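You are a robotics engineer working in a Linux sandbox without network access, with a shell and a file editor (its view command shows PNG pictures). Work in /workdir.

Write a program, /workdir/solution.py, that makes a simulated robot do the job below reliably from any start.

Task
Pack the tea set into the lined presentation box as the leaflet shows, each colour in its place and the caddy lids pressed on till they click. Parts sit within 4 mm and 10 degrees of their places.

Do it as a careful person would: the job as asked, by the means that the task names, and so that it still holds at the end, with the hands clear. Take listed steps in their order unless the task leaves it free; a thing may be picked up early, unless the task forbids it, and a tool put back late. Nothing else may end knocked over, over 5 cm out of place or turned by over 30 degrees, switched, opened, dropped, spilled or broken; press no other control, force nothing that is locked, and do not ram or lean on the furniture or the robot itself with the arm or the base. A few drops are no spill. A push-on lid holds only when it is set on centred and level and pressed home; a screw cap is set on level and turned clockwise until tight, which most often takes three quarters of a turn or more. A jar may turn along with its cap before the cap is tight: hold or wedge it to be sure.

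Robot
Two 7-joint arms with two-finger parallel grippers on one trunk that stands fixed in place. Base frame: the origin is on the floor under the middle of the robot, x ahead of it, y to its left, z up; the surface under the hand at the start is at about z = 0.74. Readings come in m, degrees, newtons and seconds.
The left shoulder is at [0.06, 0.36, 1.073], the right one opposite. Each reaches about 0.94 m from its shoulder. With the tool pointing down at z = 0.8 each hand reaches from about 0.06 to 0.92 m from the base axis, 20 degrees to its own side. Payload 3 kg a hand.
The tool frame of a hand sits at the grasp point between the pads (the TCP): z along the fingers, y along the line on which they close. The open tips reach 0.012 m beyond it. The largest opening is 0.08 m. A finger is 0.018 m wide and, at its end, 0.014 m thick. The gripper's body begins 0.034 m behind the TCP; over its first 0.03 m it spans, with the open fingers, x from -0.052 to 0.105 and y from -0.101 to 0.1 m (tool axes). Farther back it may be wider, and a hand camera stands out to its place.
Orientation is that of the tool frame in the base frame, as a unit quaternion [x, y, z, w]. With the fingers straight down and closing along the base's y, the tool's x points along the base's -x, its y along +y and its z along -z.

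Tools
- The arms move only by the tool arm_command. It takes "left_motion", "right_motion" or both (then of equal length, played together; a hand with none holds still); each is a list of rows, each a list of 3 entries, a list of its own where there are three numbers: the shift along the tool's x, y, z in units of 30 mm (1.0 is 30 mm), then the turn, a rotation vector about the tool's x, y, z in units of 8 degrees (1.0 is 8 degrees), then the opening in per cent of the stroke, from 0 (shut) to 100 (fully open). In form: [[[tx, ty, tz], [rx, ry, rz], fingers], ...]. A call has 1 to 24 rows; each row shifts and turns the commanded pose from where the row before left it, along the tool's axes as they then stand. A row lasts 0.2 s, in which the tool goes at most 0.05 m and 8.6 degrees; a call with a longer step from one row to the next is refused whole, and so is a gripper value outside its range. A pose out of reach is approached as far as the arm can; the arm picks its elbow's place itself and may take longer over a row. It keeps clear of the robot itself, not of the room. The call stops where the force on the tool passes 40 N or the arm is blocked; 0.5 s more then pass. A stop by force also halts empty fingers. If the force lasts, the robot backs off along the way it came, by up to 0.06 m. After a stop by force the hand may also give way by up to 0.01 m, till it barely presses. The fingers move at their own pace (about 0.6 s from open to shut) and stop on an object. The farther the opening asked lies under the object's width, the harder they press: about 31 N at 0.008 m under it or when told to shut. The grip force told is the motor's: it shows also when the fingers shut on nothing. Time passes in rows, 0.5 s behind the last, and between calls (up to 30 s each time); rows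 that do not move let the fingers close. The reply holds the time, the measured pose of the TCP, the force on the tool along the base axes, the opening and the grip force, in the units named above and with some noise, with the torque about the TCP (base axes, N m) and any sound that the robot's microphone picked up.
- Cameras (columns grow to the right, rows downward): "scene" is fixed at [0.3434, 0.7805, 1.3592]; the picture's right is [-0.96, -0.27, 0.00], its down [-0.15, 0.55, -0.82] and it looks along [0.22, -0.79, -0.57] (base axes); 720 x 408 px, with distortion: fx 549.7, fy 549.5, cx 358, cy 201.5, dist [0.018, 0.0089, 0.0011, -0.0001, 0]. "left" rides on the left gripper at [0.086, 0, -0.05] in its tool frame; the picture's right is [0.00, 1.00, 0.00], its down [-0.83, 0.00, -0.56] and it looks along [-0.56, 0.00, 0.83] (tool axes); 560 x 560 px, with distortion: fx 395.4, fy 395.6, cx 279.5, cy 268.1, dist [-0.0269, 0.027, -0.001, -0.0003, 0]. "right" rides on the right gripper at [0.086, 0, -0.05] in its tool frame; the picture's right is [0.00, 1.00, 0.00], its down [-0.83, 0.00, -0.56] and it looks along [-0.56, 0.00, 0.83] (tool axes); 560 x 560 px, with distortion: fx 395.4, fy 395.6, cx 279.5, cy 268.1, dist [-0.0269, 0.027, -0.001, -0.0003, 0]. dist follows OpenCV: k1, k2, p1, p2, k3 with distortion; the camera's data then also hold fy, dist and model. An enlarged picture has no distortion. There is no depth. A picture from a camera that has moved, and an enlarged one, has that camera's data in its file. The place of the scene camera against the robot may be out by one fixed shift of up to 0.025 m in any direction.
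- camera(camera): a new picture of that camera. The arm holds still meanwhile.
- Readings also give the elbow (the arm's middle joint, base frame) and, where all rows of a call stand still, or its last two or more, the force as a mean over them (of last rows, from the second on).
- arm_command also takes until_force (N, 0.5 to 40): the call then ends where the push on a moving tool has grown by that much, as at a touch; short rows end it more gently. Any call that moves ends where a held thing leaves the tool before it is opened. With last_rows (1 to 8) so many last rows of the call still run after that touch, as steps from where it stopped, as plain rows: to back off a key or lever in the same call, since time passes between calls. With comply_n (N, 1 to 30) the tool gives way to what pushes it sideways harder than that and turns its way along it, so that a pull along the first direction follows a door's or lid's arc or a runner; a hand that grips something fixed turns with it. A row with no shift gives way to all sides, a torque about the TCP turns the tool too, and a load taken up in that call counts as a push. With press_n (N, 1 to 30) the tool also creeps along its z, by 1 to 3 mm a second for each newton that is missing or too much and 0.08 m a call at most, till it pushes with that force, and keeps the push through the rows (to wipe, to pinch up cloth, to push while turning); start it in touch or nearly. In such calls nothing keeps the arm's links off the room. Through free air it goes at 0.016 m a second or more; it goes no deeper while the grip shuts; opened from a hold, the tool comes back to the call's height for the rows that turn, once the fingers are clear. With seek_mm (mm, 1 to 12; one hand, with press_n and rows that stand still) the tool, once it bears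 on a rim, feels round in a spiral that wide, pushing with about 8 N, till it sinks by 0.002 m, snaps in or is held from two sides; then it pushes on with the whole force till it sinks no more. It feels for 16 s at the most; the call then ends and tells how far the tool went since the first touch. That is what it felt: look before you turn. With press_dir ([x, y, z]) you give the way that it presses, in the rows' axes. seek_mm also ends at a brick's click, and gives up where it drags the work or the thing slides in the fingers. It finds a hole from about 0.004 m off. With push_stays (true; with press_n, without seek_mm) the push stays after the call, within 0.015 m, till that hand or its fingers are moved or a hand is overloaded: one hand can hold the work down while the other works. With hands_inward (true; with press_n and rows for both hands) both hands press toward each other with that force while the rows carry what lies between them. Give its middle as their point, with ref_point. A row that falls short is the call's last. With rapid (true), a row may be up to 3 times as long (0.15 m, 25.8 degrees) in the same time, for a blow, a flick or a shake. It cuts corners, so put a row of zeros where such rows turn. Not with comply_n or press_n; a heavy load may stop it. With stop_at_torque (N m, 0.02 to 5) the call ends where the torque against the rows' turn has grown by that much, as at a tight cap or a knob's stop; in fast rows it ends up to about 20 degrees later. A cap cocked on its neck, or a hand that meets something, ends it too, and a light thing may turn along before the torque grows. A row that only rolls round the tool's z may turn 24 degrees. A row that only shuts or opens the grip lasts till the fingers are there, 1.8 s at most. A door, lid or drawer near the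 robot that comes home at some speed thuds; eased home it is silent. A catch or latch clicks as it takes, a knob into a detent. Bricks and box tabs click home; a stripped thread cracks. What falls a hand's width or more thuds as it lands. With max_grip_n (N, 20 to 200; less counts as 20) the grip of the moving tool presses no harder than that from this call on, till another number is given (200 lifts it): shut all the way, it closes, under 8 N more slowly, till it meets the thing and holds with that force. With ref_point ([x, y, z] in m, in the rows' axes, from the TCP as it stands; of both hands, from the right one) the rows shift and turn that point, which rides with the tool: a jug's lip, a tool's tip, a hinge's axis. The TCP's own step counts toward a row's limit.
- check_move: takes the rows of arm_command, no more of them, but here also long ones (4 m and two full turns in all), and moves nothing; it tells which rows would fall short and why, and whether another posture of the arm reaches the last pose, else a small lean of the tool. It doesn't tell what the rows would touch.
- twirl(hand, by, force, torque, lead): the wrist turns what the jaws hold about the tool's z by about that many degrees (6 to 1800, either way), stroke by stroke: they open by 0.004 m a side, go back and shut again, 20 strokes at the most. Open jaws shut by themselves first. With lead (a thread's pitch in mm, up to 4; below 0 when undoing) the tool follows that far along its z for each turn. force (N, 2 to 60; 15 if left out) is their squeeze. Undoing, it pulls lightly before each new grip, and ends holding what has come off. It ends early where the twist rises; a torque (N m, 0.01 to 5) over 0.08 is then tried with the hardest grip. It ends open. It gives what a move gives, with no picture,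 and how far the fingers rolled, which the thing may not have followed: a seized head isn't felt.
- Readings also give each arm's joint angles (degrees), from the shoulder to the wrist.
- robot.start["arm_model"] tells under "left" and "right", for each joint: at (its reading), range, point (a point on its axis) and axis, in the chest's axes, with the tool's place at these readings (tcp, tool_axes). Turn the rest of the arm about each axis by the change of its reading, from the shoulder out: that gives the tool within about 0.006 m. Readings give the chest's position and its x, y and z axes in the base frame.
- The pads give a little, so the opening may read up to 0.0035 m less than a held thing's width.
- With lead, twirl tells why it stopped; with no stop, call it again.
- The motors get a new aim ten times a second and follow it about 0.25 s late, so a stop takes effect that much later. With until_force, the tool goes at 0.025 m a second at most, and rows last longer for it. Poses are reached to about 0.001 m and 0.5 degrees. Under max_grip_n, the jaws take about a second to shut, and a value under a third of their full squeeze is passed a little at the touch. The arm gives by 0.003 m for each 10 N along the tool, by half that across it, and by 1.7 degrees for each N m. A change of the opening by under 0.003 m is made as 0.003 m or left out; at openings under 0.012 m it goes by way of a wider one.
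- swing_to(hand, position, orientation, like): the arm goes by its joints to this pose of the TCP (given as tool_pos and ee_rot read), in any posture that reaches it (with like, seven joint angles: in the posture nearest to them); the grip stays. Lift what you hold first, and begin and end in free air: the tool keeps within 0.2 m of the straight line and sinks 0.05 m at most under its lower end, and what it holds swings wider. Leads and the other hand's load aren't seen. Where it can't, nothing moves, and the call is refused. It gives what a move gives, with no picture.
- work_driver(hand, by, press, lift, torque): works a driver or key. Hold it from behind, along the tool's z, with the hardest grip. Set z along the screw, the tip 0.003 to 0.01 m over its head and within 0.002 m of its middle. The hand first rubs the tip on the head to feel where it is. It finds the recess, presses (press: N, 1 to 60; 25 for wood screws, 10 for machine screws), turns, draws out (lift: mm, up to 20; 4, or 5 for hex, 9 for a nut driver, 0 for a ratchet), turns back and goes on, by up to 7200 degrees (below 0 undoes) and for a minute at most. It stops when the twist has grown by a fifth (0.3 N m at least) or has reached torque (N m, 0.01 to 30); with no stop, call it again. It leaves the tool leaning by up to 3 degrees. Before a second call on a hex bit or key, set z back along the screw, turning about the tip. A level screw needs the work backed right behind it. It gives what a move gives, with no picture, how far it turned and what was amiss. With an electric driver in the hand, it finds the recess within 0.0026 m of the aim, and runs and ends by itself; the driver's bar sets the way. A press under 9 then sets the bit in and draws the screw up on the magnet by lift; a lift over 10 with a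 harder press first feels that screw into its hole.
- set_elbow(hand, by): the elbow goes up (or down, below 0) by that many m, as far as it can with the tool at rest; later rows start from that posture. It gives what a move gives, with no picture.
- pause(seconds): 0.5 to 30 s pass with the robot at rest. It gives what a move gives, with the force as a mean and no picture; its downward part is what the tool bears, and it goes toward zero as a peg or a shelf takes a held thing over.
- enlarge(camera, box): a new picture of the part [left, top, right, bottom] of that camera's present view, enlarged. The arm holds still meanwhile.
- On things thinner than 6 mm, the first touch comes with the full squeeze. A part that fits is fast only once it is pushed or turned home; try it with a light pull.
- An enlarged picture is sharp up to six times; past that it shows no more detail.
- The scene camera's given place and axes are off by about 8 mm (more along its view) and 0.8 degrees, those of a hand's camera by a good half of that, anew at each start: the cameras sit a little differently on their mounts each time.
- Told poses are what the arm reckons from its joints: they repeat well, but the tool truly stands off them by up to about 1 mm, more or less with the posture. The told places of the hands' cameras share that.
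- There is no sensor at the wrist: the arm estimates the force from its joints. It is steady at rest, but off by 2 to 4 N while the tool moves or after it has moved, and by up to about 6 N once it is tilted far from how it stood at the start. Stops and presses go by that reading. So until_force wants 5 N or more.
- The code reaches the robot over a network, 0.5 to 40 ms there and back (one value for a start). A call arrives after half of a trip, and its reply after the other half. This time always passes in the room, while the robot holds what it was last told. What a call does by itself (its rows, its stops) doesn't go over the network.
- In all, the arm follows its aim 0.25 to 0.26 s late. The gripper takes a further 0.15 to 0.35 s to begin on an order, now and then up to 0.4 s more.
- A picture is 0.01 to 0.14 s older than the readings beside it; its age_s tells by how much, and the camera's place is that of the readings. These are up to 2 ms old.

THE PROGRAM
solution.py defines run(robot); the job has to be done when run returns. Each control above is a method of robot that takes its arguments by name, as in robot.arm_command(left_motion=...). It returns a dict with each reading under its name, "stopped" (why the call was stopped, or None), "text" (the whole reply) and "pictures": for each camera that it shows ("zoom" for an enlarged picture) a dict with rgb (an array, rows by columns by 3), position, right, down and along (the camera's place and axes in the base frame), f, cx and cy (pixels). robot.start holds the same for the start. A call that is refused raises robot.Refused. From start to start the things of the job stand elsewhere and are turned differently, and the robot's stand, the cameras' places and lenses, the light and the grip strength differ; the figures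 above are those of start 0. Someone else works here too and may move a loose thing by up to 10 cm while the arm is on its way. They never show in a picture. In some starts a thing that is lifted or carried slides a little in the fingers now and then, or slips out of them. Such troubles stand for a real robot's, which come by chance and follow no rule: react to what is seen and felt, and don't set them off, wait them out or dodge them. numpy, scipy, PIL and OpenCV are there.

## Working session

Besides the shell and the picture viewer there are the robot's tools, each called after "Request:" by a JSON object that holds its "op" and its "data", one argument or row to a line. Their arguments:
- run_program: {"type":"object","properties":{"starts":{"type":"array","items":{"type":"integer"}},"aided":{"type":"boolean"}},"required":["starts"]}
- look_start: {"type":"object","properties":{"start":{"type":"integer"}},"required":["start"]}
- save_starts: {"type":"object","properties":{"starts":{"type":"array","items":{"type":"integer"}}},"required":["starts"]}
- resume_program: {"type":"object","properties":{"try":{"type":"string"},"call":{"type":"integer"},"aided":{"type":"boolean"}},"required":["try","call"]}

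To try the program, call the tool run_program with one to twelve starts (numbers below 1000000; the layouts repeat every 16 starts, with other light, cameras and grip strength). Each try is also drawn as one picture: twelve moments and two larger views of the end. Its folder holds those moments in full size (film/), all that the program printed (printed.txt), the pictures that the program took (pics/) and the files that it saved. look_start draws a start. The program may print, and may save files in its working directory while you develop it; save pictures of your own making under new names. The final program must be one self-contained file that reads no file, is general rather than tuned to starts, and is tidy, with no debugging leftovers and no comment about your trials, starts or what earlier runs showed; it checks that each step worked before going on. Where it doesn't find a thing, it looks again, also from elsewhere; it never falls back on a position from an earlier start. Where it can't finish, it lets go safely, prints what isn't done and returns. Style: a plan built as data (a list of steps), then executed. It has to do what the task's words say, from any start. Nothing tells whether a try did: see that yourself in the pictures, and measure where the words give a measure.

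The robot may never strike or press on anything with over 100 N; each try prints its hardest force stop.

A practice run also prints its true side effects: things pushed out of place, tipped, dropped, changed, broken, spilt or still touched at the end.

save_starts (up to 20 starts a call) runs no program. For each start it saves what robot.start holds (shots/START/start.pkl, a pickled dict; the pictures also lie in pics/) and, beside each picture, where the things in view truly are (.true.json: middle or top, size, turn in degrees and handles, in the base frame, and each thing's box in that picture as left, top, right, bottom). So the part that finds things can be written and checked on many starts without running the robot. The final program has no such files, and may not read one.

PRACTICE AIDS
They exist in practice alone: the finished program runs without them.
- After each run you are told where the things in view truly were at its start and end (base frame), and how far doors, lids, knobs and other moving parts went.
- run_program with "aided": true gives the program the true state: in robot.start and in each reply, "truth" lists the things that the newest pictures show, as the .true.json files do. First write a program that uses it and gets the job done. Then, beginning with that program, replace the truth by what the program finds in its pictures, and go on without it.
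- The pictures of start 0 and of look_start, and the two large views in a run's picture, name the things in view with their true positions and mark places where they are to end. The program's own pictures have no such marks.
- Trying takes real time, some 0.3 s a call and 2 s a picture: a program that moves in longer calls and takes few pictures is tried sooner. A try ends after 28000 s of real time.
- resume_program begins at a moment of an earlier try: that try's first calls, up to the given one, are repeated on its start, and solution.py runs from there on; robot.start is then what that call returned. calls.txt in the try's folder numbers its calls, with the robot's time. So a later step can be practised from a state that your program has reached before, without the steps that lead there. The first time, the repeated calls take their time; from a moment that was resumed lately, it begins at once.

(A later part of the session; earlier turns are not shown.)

```bash
cd /workdir; cat src/50_planner.py
```

```text
# ---------------------------------------------------------------------------
# Choosing the next move
# ---------------------------------------------------------------------------

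# A pick is a way to take a part up; if it isn't direct, the part is set down on the table to be taken anew.
# The hand comes to it from above, or else from the given way.
Pick = namedtuple("Pick", "price step hand grasps tool hold opening way direct", defaults=(UP, False))
# A put is a way to set the held part down at a pose; it is let go `drop` above that.
Put = namedtuple("Put", "price pose opening drop")

REGRIP_PRICE, HAND_OVER_PRICE, RAKE_PRICE = 3.0, 5.0, 20.0
HOVER = 70 * MM         # a part is looked at from this far off its grasp
GIVING_PLAY = 7 * MM
MEETING = (0.55, 0.0, TABLE_HEIGHT + 0.23)      # where the hands pass a part


def cheapest(options):
    return min((option for option in options if option and np.isfinite(option.price)),
               key=lambda option: option.price, default=None)


def raking(tools):
    """The shift by which a hand that is laid far over draws a thing toward itself."""
    return frame(np.eye(3), -0.06 * unit(tools[..., :3, 2] * [1, 1, 0]))


class Planner:
    def __init__(self, scene, hands):
        self.scene, self.hands = scene, hands
        self.failed = []        # tool poses at which a part could not be taken

    def other(self, hand):
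        return self.hands[1 - self.hands.index(hand)]

    def room(self, part=None, packed=(), without=()):
        """The room round a part as it is now, or as it will be once some steps are done."""
        poses = {thing: thing.pose for thing in self.scene.known(but=part) if thing not in without}
        for step in packed:
            if self.scene[step.part] is not part:
                poses[self.scene[step.part]] = self.scene.seat(step, poses)
        return Room(self.scene, poses)

    def seats(self, step, turns):
        """The poses at which a step's part may be let go, and how far above its seat they are."""
        drops = np.repeat(sorted({0, step.slack * MM}), len(turns))
        return self.scene.seat(step) @ level(0, 0, 0, np.resize(turns, len(drops))), drops

    def rate_picks(self, part, hand, grasps, room):
        tools = part.pose @ grasps.tools
        price, opening = room.rate(hand.arm, tools, grasps)
        live = np.isfinite(price)
        if grasps.rough and live.any():
            swept = np.minimum(gaps(room.points, (tools @ grasps.holds)[live], [bounds(part.shape.skin)], MM),
                               gaps(room.points, tools[live], finger_boxes(grasps.width + grasps.plays[-1] / 2), MM))
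            price[live] += np.interp(swept / MM, [-6, 0], [8, 0], left=np.inf)
        if part.fallen and live.any():
            price += (180 - lean_of(tools)) / 25
            price[live] += sum(room.rate(hand.arm, backed(tools[live], back), grasps)[0] for back in (0.03, HOVER)) / 5
        for tool in self.failed:
            price += 4 * alike(tools, tool, 0.02, 25)
        return price + grasps.prices + hand.effort(tools), opening

    def rate_seat(self, step, hand, grasps, room):
        """The price of packing the part with each of these grasps."""
        turns = self.scene[step.part].kind.turns
        poses, drops = self.seats(step, turns or (0,))
        prices = np.min([room.rate(hand.arm, raised(pose, drop) @ grasps.tools, grasps, True)[0] + 0.7 * (drop > 0)
                         for pose, drop in zip(poses, drops)], 0)
        return prices if turns else np.full(len(prices), prices.min())

    def search(self, step, room, onward, limit=np.inf):
        """The cheapest pick below a limit, where onward(hand, grasps, prices) adds the price of what follows."""
        part, best = self.scene[step.part], None
        for grasps, hand in itertools.product(part.kind.clasps() if part.fallen else part.kind.grasps, self.hands):
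            if grasps.prices.min() >= limit:
                break
            price, opening = self.rate_picks(part, hand, grasps, room)
            if price.min() < limit:
                price = price + onward(hand, grasps, price)
            k = price.argmin()
            if price[k] < limit:
                limit, tool = price[k], part.pose @ grasps.tools[k]
                best = Pick(limit, step, hand, grasps, tool, grasps.holds[k], opening[k],
                            -tool[:3, 2] if part.fallen else UP)
        return best

    def any_pick(self, step, room):
        return self.search(step, room, lambda *_: 0)

    def direct(self, step):
        part = self.scene[step.part]
        room = self.room(part)
        pick = None if part.fallen else self.search(step, room, lambda hand, grasps, _: (
            np.inf if grasps.rough else self.rate_seat(step, hand, grasps, room)))
        return pick and pick._replace(direct=True)

    def ideal(self, step):
        """The hand and grasp that will pack a step's part best; the tool is given in the part's frame."""
        part = self.scene[step.part]
        room, best = self.room(part, [other for other in PLAN if other.stage < step.stage]), None
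        for grasps, hand in itertools.product(part.kind.grasps, self.hands):
            if not grasps.rough and not (best and grasps.prices.min() >= best.price):
                price = grasps.prices + self.rate_seat(step, hand, grasps, room)
                k = price.argmin()
                best = cheapest([best, Pick(price[k], step, hand, grasps, grasps.tools[k], grasps.holds[k], None)])
        return best

    def relay(self, step, limit=np.inf):
        """The best way to bring a part to where it is easier to take, and to set it upright if it has fallen."""
        part, ideal = self.scene[step.part], self.ideal(step)
        extra = REGRIP_PRICE + (ideal.price if ideal else 0)

        def onward(hand, grasps, prices):
            put = (self.righting if part.fallen else self.rest)(step, hand, grasps, grasps.holds[prices.argmin()], ideal)
            return np.where(np.arange(len(prices)) == prices.argmin(), put.price if put else np.inf, np.inf)

        pick = self.search(step, self.room(part), onward, limit - extra)
        return pick and pick._replace(price=pick.price + extra)

    def seat(self, step, hand, grasps, hold):
        """The best way to pack the part that the hand holds; `hold` is the part's pose in the tool's frame."""
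        part = self.scene[step.part]
        as_held = yaw_of(hand.tool @ hold) - yaw_of(self.scene.seat(step))
        poses, drops = self.seats(step, part.kind.turns or np.append(np.arange(0, 360, 5), as_held))
        tools = raised(poses, drops) @ inverse(hold)
        price, opening = self.room(part).rate(hand.arm, tools, grasps, True)
        return cheapest(map(Put, price + 0.7 * (drops > 0) + hand.effort(tools, stay=2.5), poses, opening, drops))

    def push(self, step):
        """The best way to press a lid that sits on its caddy."""
        lid, options = self.scene[step.part], []
        room = self.room(lid)
        for pushes, hand in itertools.product(LID_PUSHES, self.hands):
            price = self.rate_picks(lid, hand, pushes, room)[0]
            options.append(Pick(price.min(), step, hand, pushes, lid.pose @ pushes.tools[price.argmin()], None, 0))
        return cheapest(options)

    def rake(self, step):
        """The best way to draw the scoop nearer, with the tips of the shut fingers in its channel."""
        scoop, options = self.scene[step.part], []
        room = self.room(scoop)
        for rakes, hand in itertools.product(SCOOP_RAKES, self.hands) if scoop.kind is SCOOP else ():
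            tools = scoop.pose @ rakes.tools
            price = RAKE_PRICE + self.rate_picks(scoop, hand, rakes, room)[0]
            price += room.rate(hand.arm, raking(tools) @ tools, rakes)[0]
            for k in np.flatnonzero(np.isfinite(price)):
                if gaps(room.points, (raking(tools[k]) @ scoop.pose)[None], [bounds(scoop.shape.skin)], 0.02) > 0.01:
                    options.append(Pick(price[k], step, hand, rakes, tools[k], None, 0))
        return cheapest(options)

    def free_spots(self, part, room, hands):
        """Open places on the table, well apart, each with its price."""
        chart = Chart((0.36, -0.36), (0.82, 0.36), 0.015)
        spots = chart.places(*np.indices(chart.shape)).reshape(-1, 2)
        free = cKDTree(np.vstack([room.points[:, :2], self.scene.taken])).query(spots)[0] - part.shape.span
        price = np.interp(free, [0.015, 0.04, 0.08], [3, 0.8, 0], left=np.inf)
        price += np.linalg.norm(spots - part.place[:2], axis=1)
        for hand in hands:
            price += np.interp(np.linalg.norm(spots - hand.arm.shoulder[:2], axis=1), [0.35, 0.48, 0.72, 0.8],
                               [1, 0, 0, 1], right=np.inf)
        while np.isfinite(price.min()):
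            spot = spots[price.argmin()]
            yield spot, price.min()
            price[np.linalg.norm(spots - spot, axis=1) < 0.07] = np.inf

    def rest(self, step, hand, grasps, hold, ideal):
        """The best way to stand the held part on the table, for its ideal grasp to take it. A coaster would topple."""
        part, best = self.scene[step.part], None
        if part.kind is COASTER:
            return None
        room = self.room(part)
        spots = self.free_spots(part, room, [hand, ideal.hand] if ideal else [hand])
        for spot, spot_price in itertools.islice(spots, 10):
            if best and spot_price >= best.price - 0.3:
                break
            poses = level(*spot, self.scene.table, ALL_ROUND)
            price, opening = room.rate(hand.arm, poses @ inverse(hold), grasps, True)
            if ideal:
                onward = room.rate(ideal.hand.arm, poses @ ideal.tool, ideal.grasps)[0]
                price += onward if part.kind.turns else onward.min()
            price += spot_price + np.abs(wrap(ALL_ROUND - yaw_of(part.pose))) / 600
            best = cheapest([best, *map(Put, price, poses, opening, itertools.repeat(0))])
        return best

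    def lay(self, step, hand, grasps, hold):
        """A way to be rid of a part that can't be stood up: back where it came from, or as it hangs on a free spot."""
        part, hanging = self.scene[step.part], frame(attitude([-45 * hand.arm.side, 0, 0]), np.zeros(3)) @ hold
        room, height = self.room(part), self.scene.table - apply(hanging, part.shape.hull)[:, 2].min()
        poses = np.array([part.pose] + [level(*spot, height) @ hanging
                                        for spot, _ in itertools.islice(self.free_spots(part, room, [hand]), 1)])
        back = np.isfinite(room.rate(hand.arm, poses[:1] @ inverse(hold), grasps, True)[0][0])
        return Put(0, poses[0 if back else -1], grasps.width + grasps.plays[-1], 0)

    def take_over(self, step, giver, grasps, hold):
        """The best way for the other hand to take the held part; its tool is given in the giver's frame."""
        part, taker, best = self.scene[step.part], self.other(giver), None
        room, own = self.room(part), np.vstack([HAND_BOXES, finger_boxes(grasps.width + GIVING_PLAY)])
        trail = [[0, 0, -0.1], [0, 0, 0]]       # stretches a box over the way on which its hand comes or leaves
        for takes in part.kind.grasps:
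            if takes.rough or best and takes.prices.min() + HAND_OVER_PRICE >= best.price:
                continue
            onward = self.rate_seat(step, taker, takes, room).clip(max=8) if part.kind is COASTER else 0
            for spin, play in itertools.product(part.kind.spins, takes.plays[:2]):
                tools, boxes = hold @ spin @ takes.tools, np.vstack([HAND_BOXES, finger_boxes(takes.width + play)])
                gap = np.minimum(box_gaps(own, tools, boxes + trail), box_gaps(own + trail, tools, boxes))
                price = HAND_OVER_PRICE + takes.prices + onward + crowding(gap - 2 * MM) + crowding(play / 2)
                for k in price.argsort():
                    if price[k] >= (best.price if best else np.inf):
                        break
                    total = price[k] + meeting(giver.arm, taker.arm, tools[k], MEETING)[0]
                    best = cheapest([best, Pick(total, step, taker, takes, tools[k], takes.holds[k], takes.width + play)])
        return best

    def righting(self, step, hand, grasps, hold, ideal):
        """The next move with a fallen part in the hand: a put that stands it up, or the pick of the other hand."""
        put = (self.seat(step, hand, grasps, hold) if self.scene[step.part].kind is COASTER
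               else self.rest(step, hand, grasps, hold, ideal))
        return put if put and put.price < HAND_OVER_PRICE else cheapest([put, self.take_over(step, hand, grasps, hold)])

    def tidy(self, steps, due):
        """A pick for one of these parts that has fallen, or stands in the box out of its place."""
        for step in steps:
            part = self.scene[step.part]
            if not part.lost and (part.fallen or self.scene.over_box(part.middle)):
                pick = step in due and self.direct(step)
                if pick := pick or (step in due or part.kind is not COASTER) and self.relay(step):
                    return pick
        return None

    def early(self, stage):
        """A pick that fetches a later part now, because the packed box would be in the way of the hand by then."""
        for step in PLAN:
            part = self.scene[step.part]
            if step.stage > stage and part.base is None and not part.lost:
                then = self.any_pick(step, self.room(part, [other for other in PLAN if other.stage <= step.stage]))
                if not then or then.price > 7:
                    now = self.any_pick(step, self.room(part))
                    pick = now and (not then or now.price < then.price - 2) and self.relay(step)
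                    if pick:
                        return pick
        return None

    def unblock(self, step):
        """A pick that takes away a loose part which is in the way of the hand."""
        part = self.scene[step.part]
        loose = {self.scene[other.part]: other for other in PLAN if other is not step
                 and not self.scene[other.part].lost and self.scene[other.part].base is None}
        pick = self.any_pick(step, self.room(part, without=loose))
        for thing, other in loose.items() if pick else ():
            if gaps(thing.skin(), pick.tool[None], [*HAND_BOXES, *finger_boxes(pick.opening)], 7 * MM) < 4 * MM:
                away = self.relay(other)
                if away:
                    return away
        return None

    def deal(self, steps):
        """Share parts that are all alike out among their steps, so that each gets a seat that suits its grasp."""
        picks = [[self.direct(step._replace(part=other.part)) for other in steps] for step in steps]
        prices = [[pick.price if pick else 99 for pick in row] for row in picks]
        poses = [self.scene[step.part].pose for step in steps]
        for step, k in zip(steps, linear_sum_assignment(prices)[1]):
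            self.scene[step.part].pose = poses[k]

    def choose(self, steps):
        """The pick that gets on best with these steps: the first that is easy, or else the least hard."""
        if len(coasters := [step for step in steps if self.scene[step.part].kind is COASTER]) > 1:
            self.deal(coasters)
        options = []
        for step in steps:
            pick = self.direct(step)
            if not pick or pick.price > REGRIP_PRICE + 1:
                pick = self.relay(step, pick.price if pick else np.inf) or pick
            if pick and pick.price < 7:
                return pick
            options += [pick, self.rake(step)]
        return cheapest(options) or next(filter(None, map(self.unblock, steps)), None)
```

```bash
cd /workdir; cat src/60_hand.py
```

```text
# ---------------------------------------------------------------------------
# A hand: its moves, its grip and its camera
# ---------------------------------------------------------------------------

FULL_OPENING = WIDEST * MM
CAMERA_PLACE, CAMERA_SQUINT = np.array([86, 0, -50]) * MM, 34.2
TOUCH_N = 7

# grasps: the family of grasps that holds the part;  hold: the part's pose in the tool's frame
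Load = namedtuple("Load", "step part grasps hold")


def grips(grasps, width):
    """Whether shut fingers that stand this wide hold their part."""
    return max(MM, grasps.width - 5 * MM) < width < grasps.width + (12 if grasps.rough else 4) * MM


class Hand:
    def __init__(self, robot, name):
        self.robot, self.name, self.eye, self.load = robot, name, Eye(), None
        self.arm = Arm(np.add(robot.start["chest position"], robot.start["arm_model"][name]["point"][0]))
        self.home = pose_of(np.array([0.38, 0.47 * self.arm.side, 1.08, 0, 0, 0]))
        self.opening, self.heard, self.meets = FULL_OPENING, "", False
        self.read(robot.start)

    def read(self, reply):
        self.tool = frame(Rotation.from_quat(reply[self.name + "_ee_rot"]).as_matrix(), reply[self.name + "_tool_pos"])
        self.width, self.elbow = reply[self.name + "_grip_width"], np.array(reply[self.name + "_elbow"])
        self.joints = reply[self.name + "_joint angles"]
        self.heard += reply.get("heard") or ""

    def near(self, tool, distance, angle):
        return alike(self.tool, tool, distance, angle)

    def effort(self, tools, stay=0.4):
        """A small price for going to each pose, so that of equal choices the nearest one wins."""
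        change = self.arm.stance(tools) - self.arm.stance(self.tool)
        way, turn = np.linalg.norm(change[..., :2], axis=-1), np.linalg.norm(change[..., 3:], axis=-1)
        return way + turn / 500 + stay * ((way > 0.01) | (turn > 4))

    def holding(self):
        return grips(self.load.grasps, self.width)

    def clicked(self):
        return "snap" in self.heard or "click" in self.heard

    def boxes(self):
        """The fingers and their load, in the tool's frame."""
        if not self.load:
            return finger_boxes(max(self.width, self.opening))
        return np.vstack([finger_boxes(self.width), [bounds(apply(self.load.hold, self.load.part.shape.skin))]])

    def raise_elbow(self):
        """Bring the elbow back up if it has swung out to one side."""
        wrist, elbow = self.arm.posture(self.tool)[0], self.elbow - self.arm.shoulder
        side = unit(np.cross(UP, wrist))
        if abs(elbow @ side) > 0.5 * elbow @ np.cross(unit(wrist), side):
            with contextlib.suppress(self.robot.Refused):
                self.read(self.robot.set_elbow(hand=self.name, by=0.3))

    def wound_up(self):
        """Whether an arm with an empty hand has come to hold its shoulder joints half a turn round."""
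        return not self.load and abs(self.joints[2]) > 100

    def unwind(self):
        with contextlib.suppress(self.robot.Refused):
            self.read(self.robot.swing_to(hand=self.name, position=self.tool[:3, 3].tolist(),
                                          orientation=Rotation.from_matrix(self.tool[:3, :3]).as_quat().tolist(),
                                          like=self.robot.start[self.name + "_joint angles"]))

    def play(self, poses, **options):
        """Go through these poses, a row each, while they are in reach. Tells whether the arm was stopped on the way."""
        steps = inverse(np.vstack([[self.tool], poses[:-1]])) @ poses
        turns = np.degrees(Rotation.from_matrix(steps[:, :3, :3]).as_rotvec())
        fingers = 0.0 if self.load else float(min(100, 100 * self.opening / FULL_OPENING))
        rows = [[(step[:3, 3] / 0.03).tolist(), (turn / 8).tolist(), fingers] for step, turn in zip(steps, turns)]
        for first in range(0, len(rows), 24):
            try:
                reply = self.robot.arm_command(**{self.name + "_motion": rows[first:first + 24]}, **options)
            except self.robot.Refused as refusal:
                raise Trouble(f"a move was refused: {refusal}") from refusal
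            self.read(reply)
            if self.load and not self.holding():
                raise Trouble(f"the {self.load.part.name} slipped out of the fingers")
            if reply["stopped"] or not self.near(poses[:first + 24][-1], 12 * MM, 5):
                break
        return bool(reply["stopped"])

    def follow(self, stances, stride=0.045):
        """Go through free air by way of these stances, with a short rest at each, and make sure of the arrival."""
        goal = pose_of(stances[-1])
        for _ in range(3):
            way = [self.arm.stance(self.tool)]
            for stance in stances:
                if np.abs((stance - way[-1]) / [MM, MM, MM, 1, 1, 1]).max() > 1:
                    way += [*between(way[-1], stance, stride, 7.2), stance]
            if self.play(pose_of(np.array(way[1:] + way[-1:]))):
                raise Trouble("the hand met something on its way")
            if self.near(goal, 3 * MM, 1.5):
                return
            if not self.near(goal, 0.05, 20):
                break
            stances = stances[-1:]
        raise Trouble("the hand did not get to where it was sent")

    def lift(self, height, stride=0.012):
        self.follow([self.arm.stance(raised(self.tool, height))], stride)

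    def slide(self, poses, stride, force=TOUCH_N):
        """Go gently through these poses till something is felt. Tells whether something was."""
        stances = self.arm.stance(np.array([self.tool, *poses]))
        way = np.vstack([between(a, b, stride, 2) for a, b in zip(stances, stances[1:])])
        return self.play(pose_of(way), until_force=force)

    def lower(self, tool, stride, force=TOUCH_N, way=UP):
        """Get right above a pose, or off it another way, and go to it. Tells whether something was felt."""
        return self.slide([raised(tool, max(0, (self.tool - tool)[:3, 3] @ way - MM), way), tool], stride, force)

    def close_on(self, pick):
        """Go the last of the way to a grasp and shut the fingers. Tells whether they hold the part."""
        felt = (self.lower(raised(pick.tool, 26 * MM, pick.way), 5 * MM, way=pick.way)
                or self.lower(pick.tool, 3 * MM, way=pick.way))
        if felt and (self.tool - pick.tool)[:3, 3] @ pick.way > 2 * MM:
            return False
        self.grip(0)
        if grips(pick.grasps, self.width):
            return True
        self.grip(pick.opening)
        return False

    def wing(self, tool):
        """The stance on the hand's own side, with the fingers down, from which it swings in to meet the other."""
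        x, _, z, yaw = self.arm.stance(tool)[:4]
        return np.array([x, 0.26 * self.arm.side, z + 0.03, yaw, 0, 0])

    def draw_back(self):
        """Leave the meeting with the other hand."""
        if self.meets:
            self.follow([self.arm.stance(backed(self.tool, HOVER))], 0.015)
            self.follow([self.wing(self.tool)])
            self.meets = False

    def drag(self, tool):
        """Go to a pose nearby while bearing down lightly."""
        start = self.arm.stance(self.tool)
        way = np.vstack([3 * [start], between(start, self.arm.stance(tool), 3.2 * MM, 2)])
        self.play(pose_of(way), press_n=5, press_dir=(-self.tool[2, :3]).tolist())

    def grip(self, opening):
        self.opening = opening
        self.play(self.tool[None])

    def look(self):
        """A picture, taken once the arm has come to rest."""
        picture = self.robot.camera(camera=self.name)["pictures"][self.name]
        return View(picture, self.eye, self.tool, self.width)

    def viewpoint(self, target, distance, yaw, elevation):
        """The tool pose from which the camera looks down at a target; the yaw counts toward the arm's own side."""
        rotation = attitude([yaw * self.arm.side, 90 - elevation - CAMERA_SQUINT, 0])
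        along = turn_matrix([0, -CAMERA_SQUINT, 0])[:, 2]
        return frame(rotation, target - rotation @ (CAMERA_PLACE + distance * along))
```

```bash
cd /workdir; cat src/70_job.py
```

```text
# ---------------------------------------------------------------------------
# The job
# ---------------------------------------------------------------------------

# Each hand's views of the table: (x, y toward its own side, distance, yaw, elevation)
SURVEY = [(0.58, 0.48, 0.42, 0, 72), (0.45, 0.24, 0.42, 0, 80), (0.78, 0.27, 0.45, 0, 62),
          (0.76, 0.03, 0.46, -25, 60), (0.50, 0.00, 0.40, -70, 75), (0.80, 0.02, 0.40, -185, 88),
          (0.82, 0.32, 0.40, -170, 88), (0.74, 0.50, 0.40, -150, 88), (0.60, 0.50, 0.40, -75, 70)]
# Views of one place: (yaw, elevation)
GLANCES = [(0, 75), (-75, 75), (-165, 85), (0, 58), (40, 65), (-40, 62), (-120, 80), (-25, 48), (25, 48)]
# Shifts at which to try a part that catches on the rim of its seat, in mm: (ahead, aside) as the hand sees it
PECKS = [(0, 0), (2.4, 0), (-2.4, 0), (0, 1.8), (0, -1.8), (4.8, 0), (-4.8, 0), (2, 2), (-2, 2), (-2, -2), (2, -2)]

POISE = 28 * MM         # a held part and its seat are looked at this far above where the two first touch
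CLICK_N = 28
TRIES = 7


class Job:
    def __init__(self, robot):
        self.hands = [Hand(robot, "left"), Hand(robot, "right")]
        self.scene = Scene()
        self.planner = Planner(self.scene, self.hands)
        self.setbacks = dict.fromkeys(PLAN, 0)

    # -- getting about and looking

    def go(self, hand, tool):
        hand.raise_elbow()
        hand.follow(self.planner.room().route(hand.arm, hand.tool, tool, hand.boxes(), bool(hand.load)))

    def park(self, hand):
        if not hand.near(hand.home, 0.02, 10):
            self.go(hand, hand.home)
        if hand.wound_up():
            hand.unwind()

    def travel(self, hand, tool):
        """Take one hand somewhere, with the other out of its way."""
        self.park(self.planner.other(hand))
        if hand.wound_up():
            self.park(hand)
        self.go(hand, tool)

    def view_from(self, hand, tool):
        self.travel(hand, tool)
        view = hand.look()
        if hand.load:
            view.blank(apply(hand.tool, corners(hand.boxes()[-1], 4 * MM)))
        return view

    def survey(self, shift=0.0):
        views = []
        for hand in self.hands:
            hand.opening = FULL_OPENING
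            views += [self.view_from(hand, hand.viewpoint([x + shift, y * hand.arm.side, self.scene.table], *angle))
                      for x, y, *angle in SURVEY]
        return views

    def glance(self, place, count, hand=None, distance=0.33):
        """A few views of one place, from different sides."""
        hand = hand or min(self.hands, key=lambda hand: np.linalg.norm(hand.arm.shoulder - place))
        hand.opening = hand.opening if hand.load else FULL_OPENING
        tools = np.array([hand.viewpoint(place, distance, *angle) for angle in GLANCES])
        price = hand.arm.strain(tools) + 9 * (self.planner.room().body_gap(hand.arm, tools, 0.03) < 0.02)
        return [self.view_from(hand, tool) for tool in tools[price < 3][:count]]

    def take_stock(self):
        for shift in (0.0, -0.04, 0.02):
            try:
                return self.scene.take_stock(self.survey(shift))
            except Trouble as trouble:
                print(f"{trouble}; looking again")
        raise Trouble("the table could not be made out")

    def searches(self, part):
        """Views in which to look for a part, and their area: round where it last was, then all over the table."""
        if part.pose is not None:
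            yield self.glance(part.middle, 3), (part.middle[:2] - 0.22, part.middle[:2] + 0.22)
        yield self.survey(-0.02), WORK_AREA

    def find(self, step):
        """Look for a lost part, and make sure of it from close by."""
        part = self.scene[step.part]
        for views, area in self.searches(part):
            self.scene.review(views)
            for guess in guesses(self.scene, part, views, area):
                spot = apply(guess, part.shape.height / 2 * UP)
                close = self.glance(spot, 4, distance=0.22)
                match = pin_down(self.scene, part, close if len(close) > 2 else close + views, spot, [guess])
                if match.score > 0.7 and merit(match) > 30:
                    self.scene.settle(part, match, close)
                    if self.ready(step) and alike(part.pose, self.scene.seat(step), 4 * MM, 180) and not part.fallen:
                        part.base = self.scene[step.base] if self.scene.sits_right(step, close) else None
                    return
        raise Trouble(f"the {part.name} was not found")

    # -- taking a part up

    def approach(self, pick):
        """Look at the part from just off its grasp and choose the grasp again, till the choice stands."""
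        part = self.scene[pick.step.part]
        for _ in range(3):
            hand, hand.opening, before = pick.hand, pick.opening, part.pose
            if not self.scene.remeasure(part, [self.view_from(hand, raised(pick.tool, HOVER, pick.way))]):
                raise Trouble(f"the {part.name} is not where it was")
            if part.fallen:
                return pick._replace(tool=part.pose @ inverse(before) @ pick.tool)
            again = self.planner.direct(pick.step) if pick.direct else self.planner.relay(pick.step)
            if not again or again.price > pick.price + REGRIP_PRICE:
                break
            pick = again
            if pick.hand is hand and hand.near(raised(pick.tool, HOVER), 15 * MM, 12):
                return pick
        raise Trouble(f"the {part.name} needs another grasp")

    def take(self, pick):
        hand, part = pick.hand, self.scene[pick.step.part]
        if abs(pick.opening - hand.opening) > MM:
            hand.grip(pick.opening)
        if not hand.close_on(pick):
            self.planner.failed.append(pick.tool)
            part.lost = True
            raise Trouble(f"the {part.name} could not be gripped")
        hand.load, part.held = Load(pick.step, part, pick.grasps, pick.hold), True
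        hand.lift(0.03)

    def hand_over(self, giver, pick):
        """Pass the held part to the other hand, whose pick is given in the giver's frame."""
        taker, part = pick.hand, giver.load.part
        tool = meeting(giver.arm, taker.arm, pick.tool, MEETING)[1]
        pick, taker.opening = pick._replace(tool=tool @ pick.tool, way=-(tool @ pick.tool)[:3, 2]), pick.opening
        self.park(taker)
        for hand, pose in ((giver, tool), (taker, backed(pick.tool, HOVER))):
            self.go(hand, pose_of(hand.wing(pose)))
            hand.meets = True
            hand.follow([hand.arm.stance(pose)])
        if not taker.close_on(pick):
            raise Trouble(f"the {part.name} could not be passed to the other hand")
        giver.load, taker.load = None, Load(pick.step, part, pick.grasps, pick.hold)
        giver.grip(giver.width + GIVING_PLAY)
        giver.draw_back()
        taker.draw_back()

    def right(self, hand):
        """Stand up a fallen part that the hand holds; it goes from hand to hand till one of them can."""
        step, part = hand.load[:2]
        for _ in range(2):
            self.sight_load(hand)
            move = self.planner.righting(step, hand, *hand.load[2:], self.planner.ideal(step))
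            if not isinstance(move, Pick):
                break
            self.hand_over(hand, move)
            hand = move.hand
        if part.kind is COASTER:
            return self.pack(hand)
        self.set_aside(hand)
        part.lost = True

    def rake(self, pick):
        """Draw a part that lies too far out to be gripped nearer with the fingertips."""
        hand, part = pick.hand, self.scene[pick.step.part]
        hand.opening = 0
        there = self.scene.remeasure(part, [self.view_from(hand, raised(pick.tool, HOVER))])
        if not there or not (pick := self.planner.rake(pick.step)) or pick.hand is not hand:
            raise Trouble(f"the {part.name} is not where it was")
        self.travel(hand, raised(pick.tool, 0.03))
        hand.lower(raised(pick.tool, 10 * MM), 5 * MM)
        hand.lower(raised(pick.tool, -3 * MM), MM, 5)
        start = hand.tool
        hand.drag(raking(start) @ start)
        self.scene.move(part, frame(np.eye(3), (hand.tool - start)[:3, 3] * [1, 1, 0]) @ part.pose)
        hand.lift(HOVER)
        self.scene.remeasure(part, [hand.look()])

    # -- setting it down

    def let_go(self, hand, opening, pose):
        part, hand.load = hand.load.part, None
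        part.held = False
        self.scene.move(part, pose)
        hand.grip(opening)
        hand.lift(HOVER)

    def sight_load(self, hand):
        """Measure how the hand holds its part. Gives the picture without the part, or None if it wasn't made out."""
        view, part = hand.look(), hand.load.part
        hold = self.scene.measure_held(part, view, hand.load.hold)
        if hold is None:
            return None
        hand.load = hand.load._replace(hold=hold)
        view.blank(apply(hand.tool @ hold, part.shape.skin * 1.04))
        return view

    def set_aside(self, hand):
        """Stand the held part on a free spot of the table, or else back where it came from."""
        if not hand.load.grasps.rough:
            self.sight_load(hand)
        step, part, grasps, hold = hand.load
        for tries_left in (3, 2, 1, 0):
            put = tries_left and self.planner.rest(step, hand, grasps, hold, self.planner.ideal(step))
            put = put or self.planner.lay(step, hand, grasps, hold)
            tool = put.pose @ inverse(hold)
            self.travel(hand, raised(tool, 0.05))
            if not hand.lower(raised(tool, 14 * MM), 5 * MM) or not tries_left:
                hand.lower(raised(tool, -5 * MM), 2.5 * MM)
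                return self.let_go(hand, put.opening, put.pose)
            self.scene.taken = np.vstack([self.scene.taken, put.pose[:2, 3]])
            hand.lift(0.04)

    def sight_base(self, hand, view):
        """Measure what the held part goes into. Tells whether the view showed it where it had been."""
        base = self.scene[hand.load.step.base]
        if base is self.scene.box:
            return self.scene.measure_box([view])
        match = self.scene.measure(base, [view], standing(base.kind, 3 * MM) + [RISE])
        if match.score > 0.5:
            self.scene.move(base, match.pose)
        return match.score > 0.5

    def seek_base(self, hand):
        """Look from farther off for the box, and for the vessel in it that is to take the held part."""
        views = self.glance(self.scene.box.place, 2, hand)
        self.scene.review(views)
        for step in PLAN:
            if step.part == hand.load.step.base:
                self.confirm(step, views)

    def insert(self, hand, put, again):
        """Lower the held part into its seat; after a miss, try round that as well. Tells whether it went in."""
        step, seat = hand.load.step, put.pose @ inverse(hand.load.hold)
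        aside = unit(seat[:3, 1] * [1, 1, 0])
        deep = max(put.drop + 2.5 * MM, (0.6 if again or step.click else 0.3) * step.entry * MM)
        for peck in PECKS if again else PECKS[:1]:
            tool = frame(np.eye(3), np.dot(peck, [np.cross(aside, UP), aside]) * MM) @ seat
            over = raised(tool, (step.entry + 6) * MM)
            if any(peck):
                hand.lift(over[2, 3] + 3 * MM - hand.tool[2, 3])
            if hand.lower(over, 5 * MM):
                break
            hand.lower(raised(tool, put.drop or -2.5 * MM), 2 * MM)
            if hand.tool[2, 3] - seat[2, 3] < deep:
                return True
        return False

    def pack(self, hand):
        step, part, grasps, _ = hand.load
        misses, sought = 0, False

        def poise():
            put = self.planner.seat(step, hand, grasps, hand.load.hold)
            return put, put and raised(put.pose, step.entry * MM + POISE) @ inverse(hand.load.hold)

        for _ in range(5):
            put, above = poise()
            if not put or misses == 3:
                break
            self.travel(hand, above)
            view = self.sight_load(hand)
            if not view:
                break
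            if not self.sight_base(hand, view) and not sought:
                sought = True
                self.seek_base(hand)
            put, above = poise()
            if put and hand.near(above, 8 * MM, 5):
                hand.heard = ""
                if self.insert(hand, put, again=misses > 0):
                    self.let_go(hand, put.opening, put.pose)
                    part.base, part.clicked = self.scene[step.base], hand.clicked()
                    self.confirm(step, [hand.look()])
                    return self.press(step) if step.click else None
                misses += 1
                hand.lift(above[2, 3] - hand.tool[2, 3])
        raise Trouble(f"the {part.name} did not go in")

    def confirm(self, step, views):
        """Make sure that a packed part sits at its seat, with more views if these leave a doubt."""
        part = self.scene[step.part]
        self.scene.measure_box(views)
        if self.scene.sits_right(step, views):
            return
        views = self.glance(part.place + part.shape.height / 2 * UP, 3, distance=0.19)
        self.scene.measure_box(views)
        if self.scene.sits_right(step, views) is False:
            part.base = None
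            self.scene.remeasure(part, views)
            raise Trouble(f"the {part.name} does not sit right")

    def press(self, step):
        """Press a lid that sits on its caddy with the shut fingers, till it clicks."""
        lid, push = self.scene[step.part], self.planner.push(step)
        if not push:
            raise Trouble(f"there is no way to press the {lid.name}")
        hand, hand.opening, hand.heard = push.hand, 0, ""
        self.travel(hand, raised(push.tool, 0.03))
        hand.lower(raised(push.tool, 4 * MM), 5 * MM)
        hand.slide([raised(push.tool, -CLICK_N * 0.65 * MM)], MM, CLICK_N)
        hand.lift(HOVER)
        lid.clicked = lid.clicked or hand.clicked()
        self.confirm(step, [hand.look()])
        if not lid.clicked:
            raise Trouble(f"the {lid.name} did not click")

    # -- working through the plan

    def free(self, hand, at_once):
        """Raise a hand clear of the things, and rid it of its load: at once where it is, or else on a free spot."""
        hand.draw_back()
        if hand.load and hand.holding() and at_once:
            hand.lower(raised(hand.tool, self.scene.table - hand.tool[2, 3]), 5 * MM)
            self.let_go(hand, hand.width + 8 * MM, hand.tool @ hand.load.hold)
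        if hand.load and not hand.holding():
            part, pose, hand.load = hand.load.part, hand.tool @ hand.load.hold, None
            part.pose, part.lost, part.held = level(*pose[:2, 3], self.scene.table), True, False
        if hand.tool[2, 3] < self.scene.table + 0.1:
            hand.lift(self.scene.table + 0.12 - hand.tool[2, 3])
        if hand.load:
            self.set_aside(hand)

    def attempt(self, task, *arguments):
        """Do a task, and tell whether that went well. After a setback both hands are made free again."""
        def recover(at_once):
            for hand in sorted(self.hands, key=lambda hand: bool(hand.load)):
                self.free(hand, at_once)

        actions = [(task, arguments)] + [(recover, [at_once]) for at_once in (False, False, True, True)]
        for number, (action, values) in enumerate(actions):
            try:
                action(*values)
                return number == 0
            except Trouble as trouble:
                print(trouble)
        return False

    def done(self, step):
        part = self.scene[step.part]
        return part.base is not None and (part.clicked or not step.click)

    def ready(self, step):
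        return step.base == "box" or self.scene[step.base].base is not None

    def due(self, stage):
        """The steps of a stage that are not done, can be done, and have not been given up."""
        return [step for step in PLAN if step.stage == stage and not self.done(step) and self.ready(step)
                and self.setbacks[step] < TRIES]

    def carry_out(self, pick):
        if pick.hold is None:
            return self.rake(pick)
        pick = self.approach(pick)
        self.take(pick)
        if pick.direct:
            self.pack(pick.hand)
        elif pick.hand.load.part.fallen:
            self.right(pick.hand)
        else:
            self.set_aside(pick.hand)

    def try_pick(self, pick, step):
        went_well = self.attempt(self.carry_out, pick)
        self.setbacks[step] += 0.5 * (not pick.direct) if went_well else 1

    def work(self, stage):
        """Pack the parts of one stage, after fetching those of later stages that it would shut in."""
        while (pick := self.planner.early(stage)) and self.setbacks[pick.step] < 2:
            self.try_pick(pick, pick.step)
        while steps := self.due(stage):
            loose = [step for step in PLAN if not self.scene[step.part].base and self.setbacks[step] < TRIES]
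            if step := next((step for step in loose if self.scene[step.part].lost), None):
                self.setbacks[step] += 0.25 if self.attempt(self.find, step) else TRIES / 3
            elif pick := self.planner.tidy(loose, steps):
                self.try_pick(pick, pick.step)
            elif step := next((step for step in steps if self.scene[step.part].base), None):
                self.setbacks[step] += 2 * (not self.attempt(self.press, step))
            elif pick := self.planner.choose(steps):
                self.try_pick(pick, pick.step if pick.step in steps else steps[0])
            else:
                print(f"there is no way to take the {steps[0].part}")
                self.setbacks[steps[0]] += TRIES / 2
                self.scene[steps[0].part].lost = True

    def inspect(self):
        """Look the box over; a part that does not sit right is due again."""
        views = self.glance(self.scene.box.place, 3)
        self.scene.review(views)
        covered = [part.base for part in self.scene.parts.values()]
        for step in PLAN:
            if self.scene[step.part].base and self.scene[step.part] not in covered:
                self.attempt(self.confirm, step, views)

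    def execute(self):
        stages = sorted({step.stage for step in PLAN})
        self.take_stock()
        for _ in range(4):
            for stage in stages:
                self.work(stage)
            self.inspect()
            if not any(map(self.due, stages)):
                break

    def withdraw(self):
        for hand in self.hands:
            hand.opening = FULL_OPENING
            self.park(hand)


def run(robot):
    job = Job(robot)
    job.attempt(job.execute)
    job.attempt(job.withdraw)
    left = [step.part for step in PLAN if not job.done(step)]
    print("Not done: " + ", ".join(left) if left else "The tea set is packed.")
```

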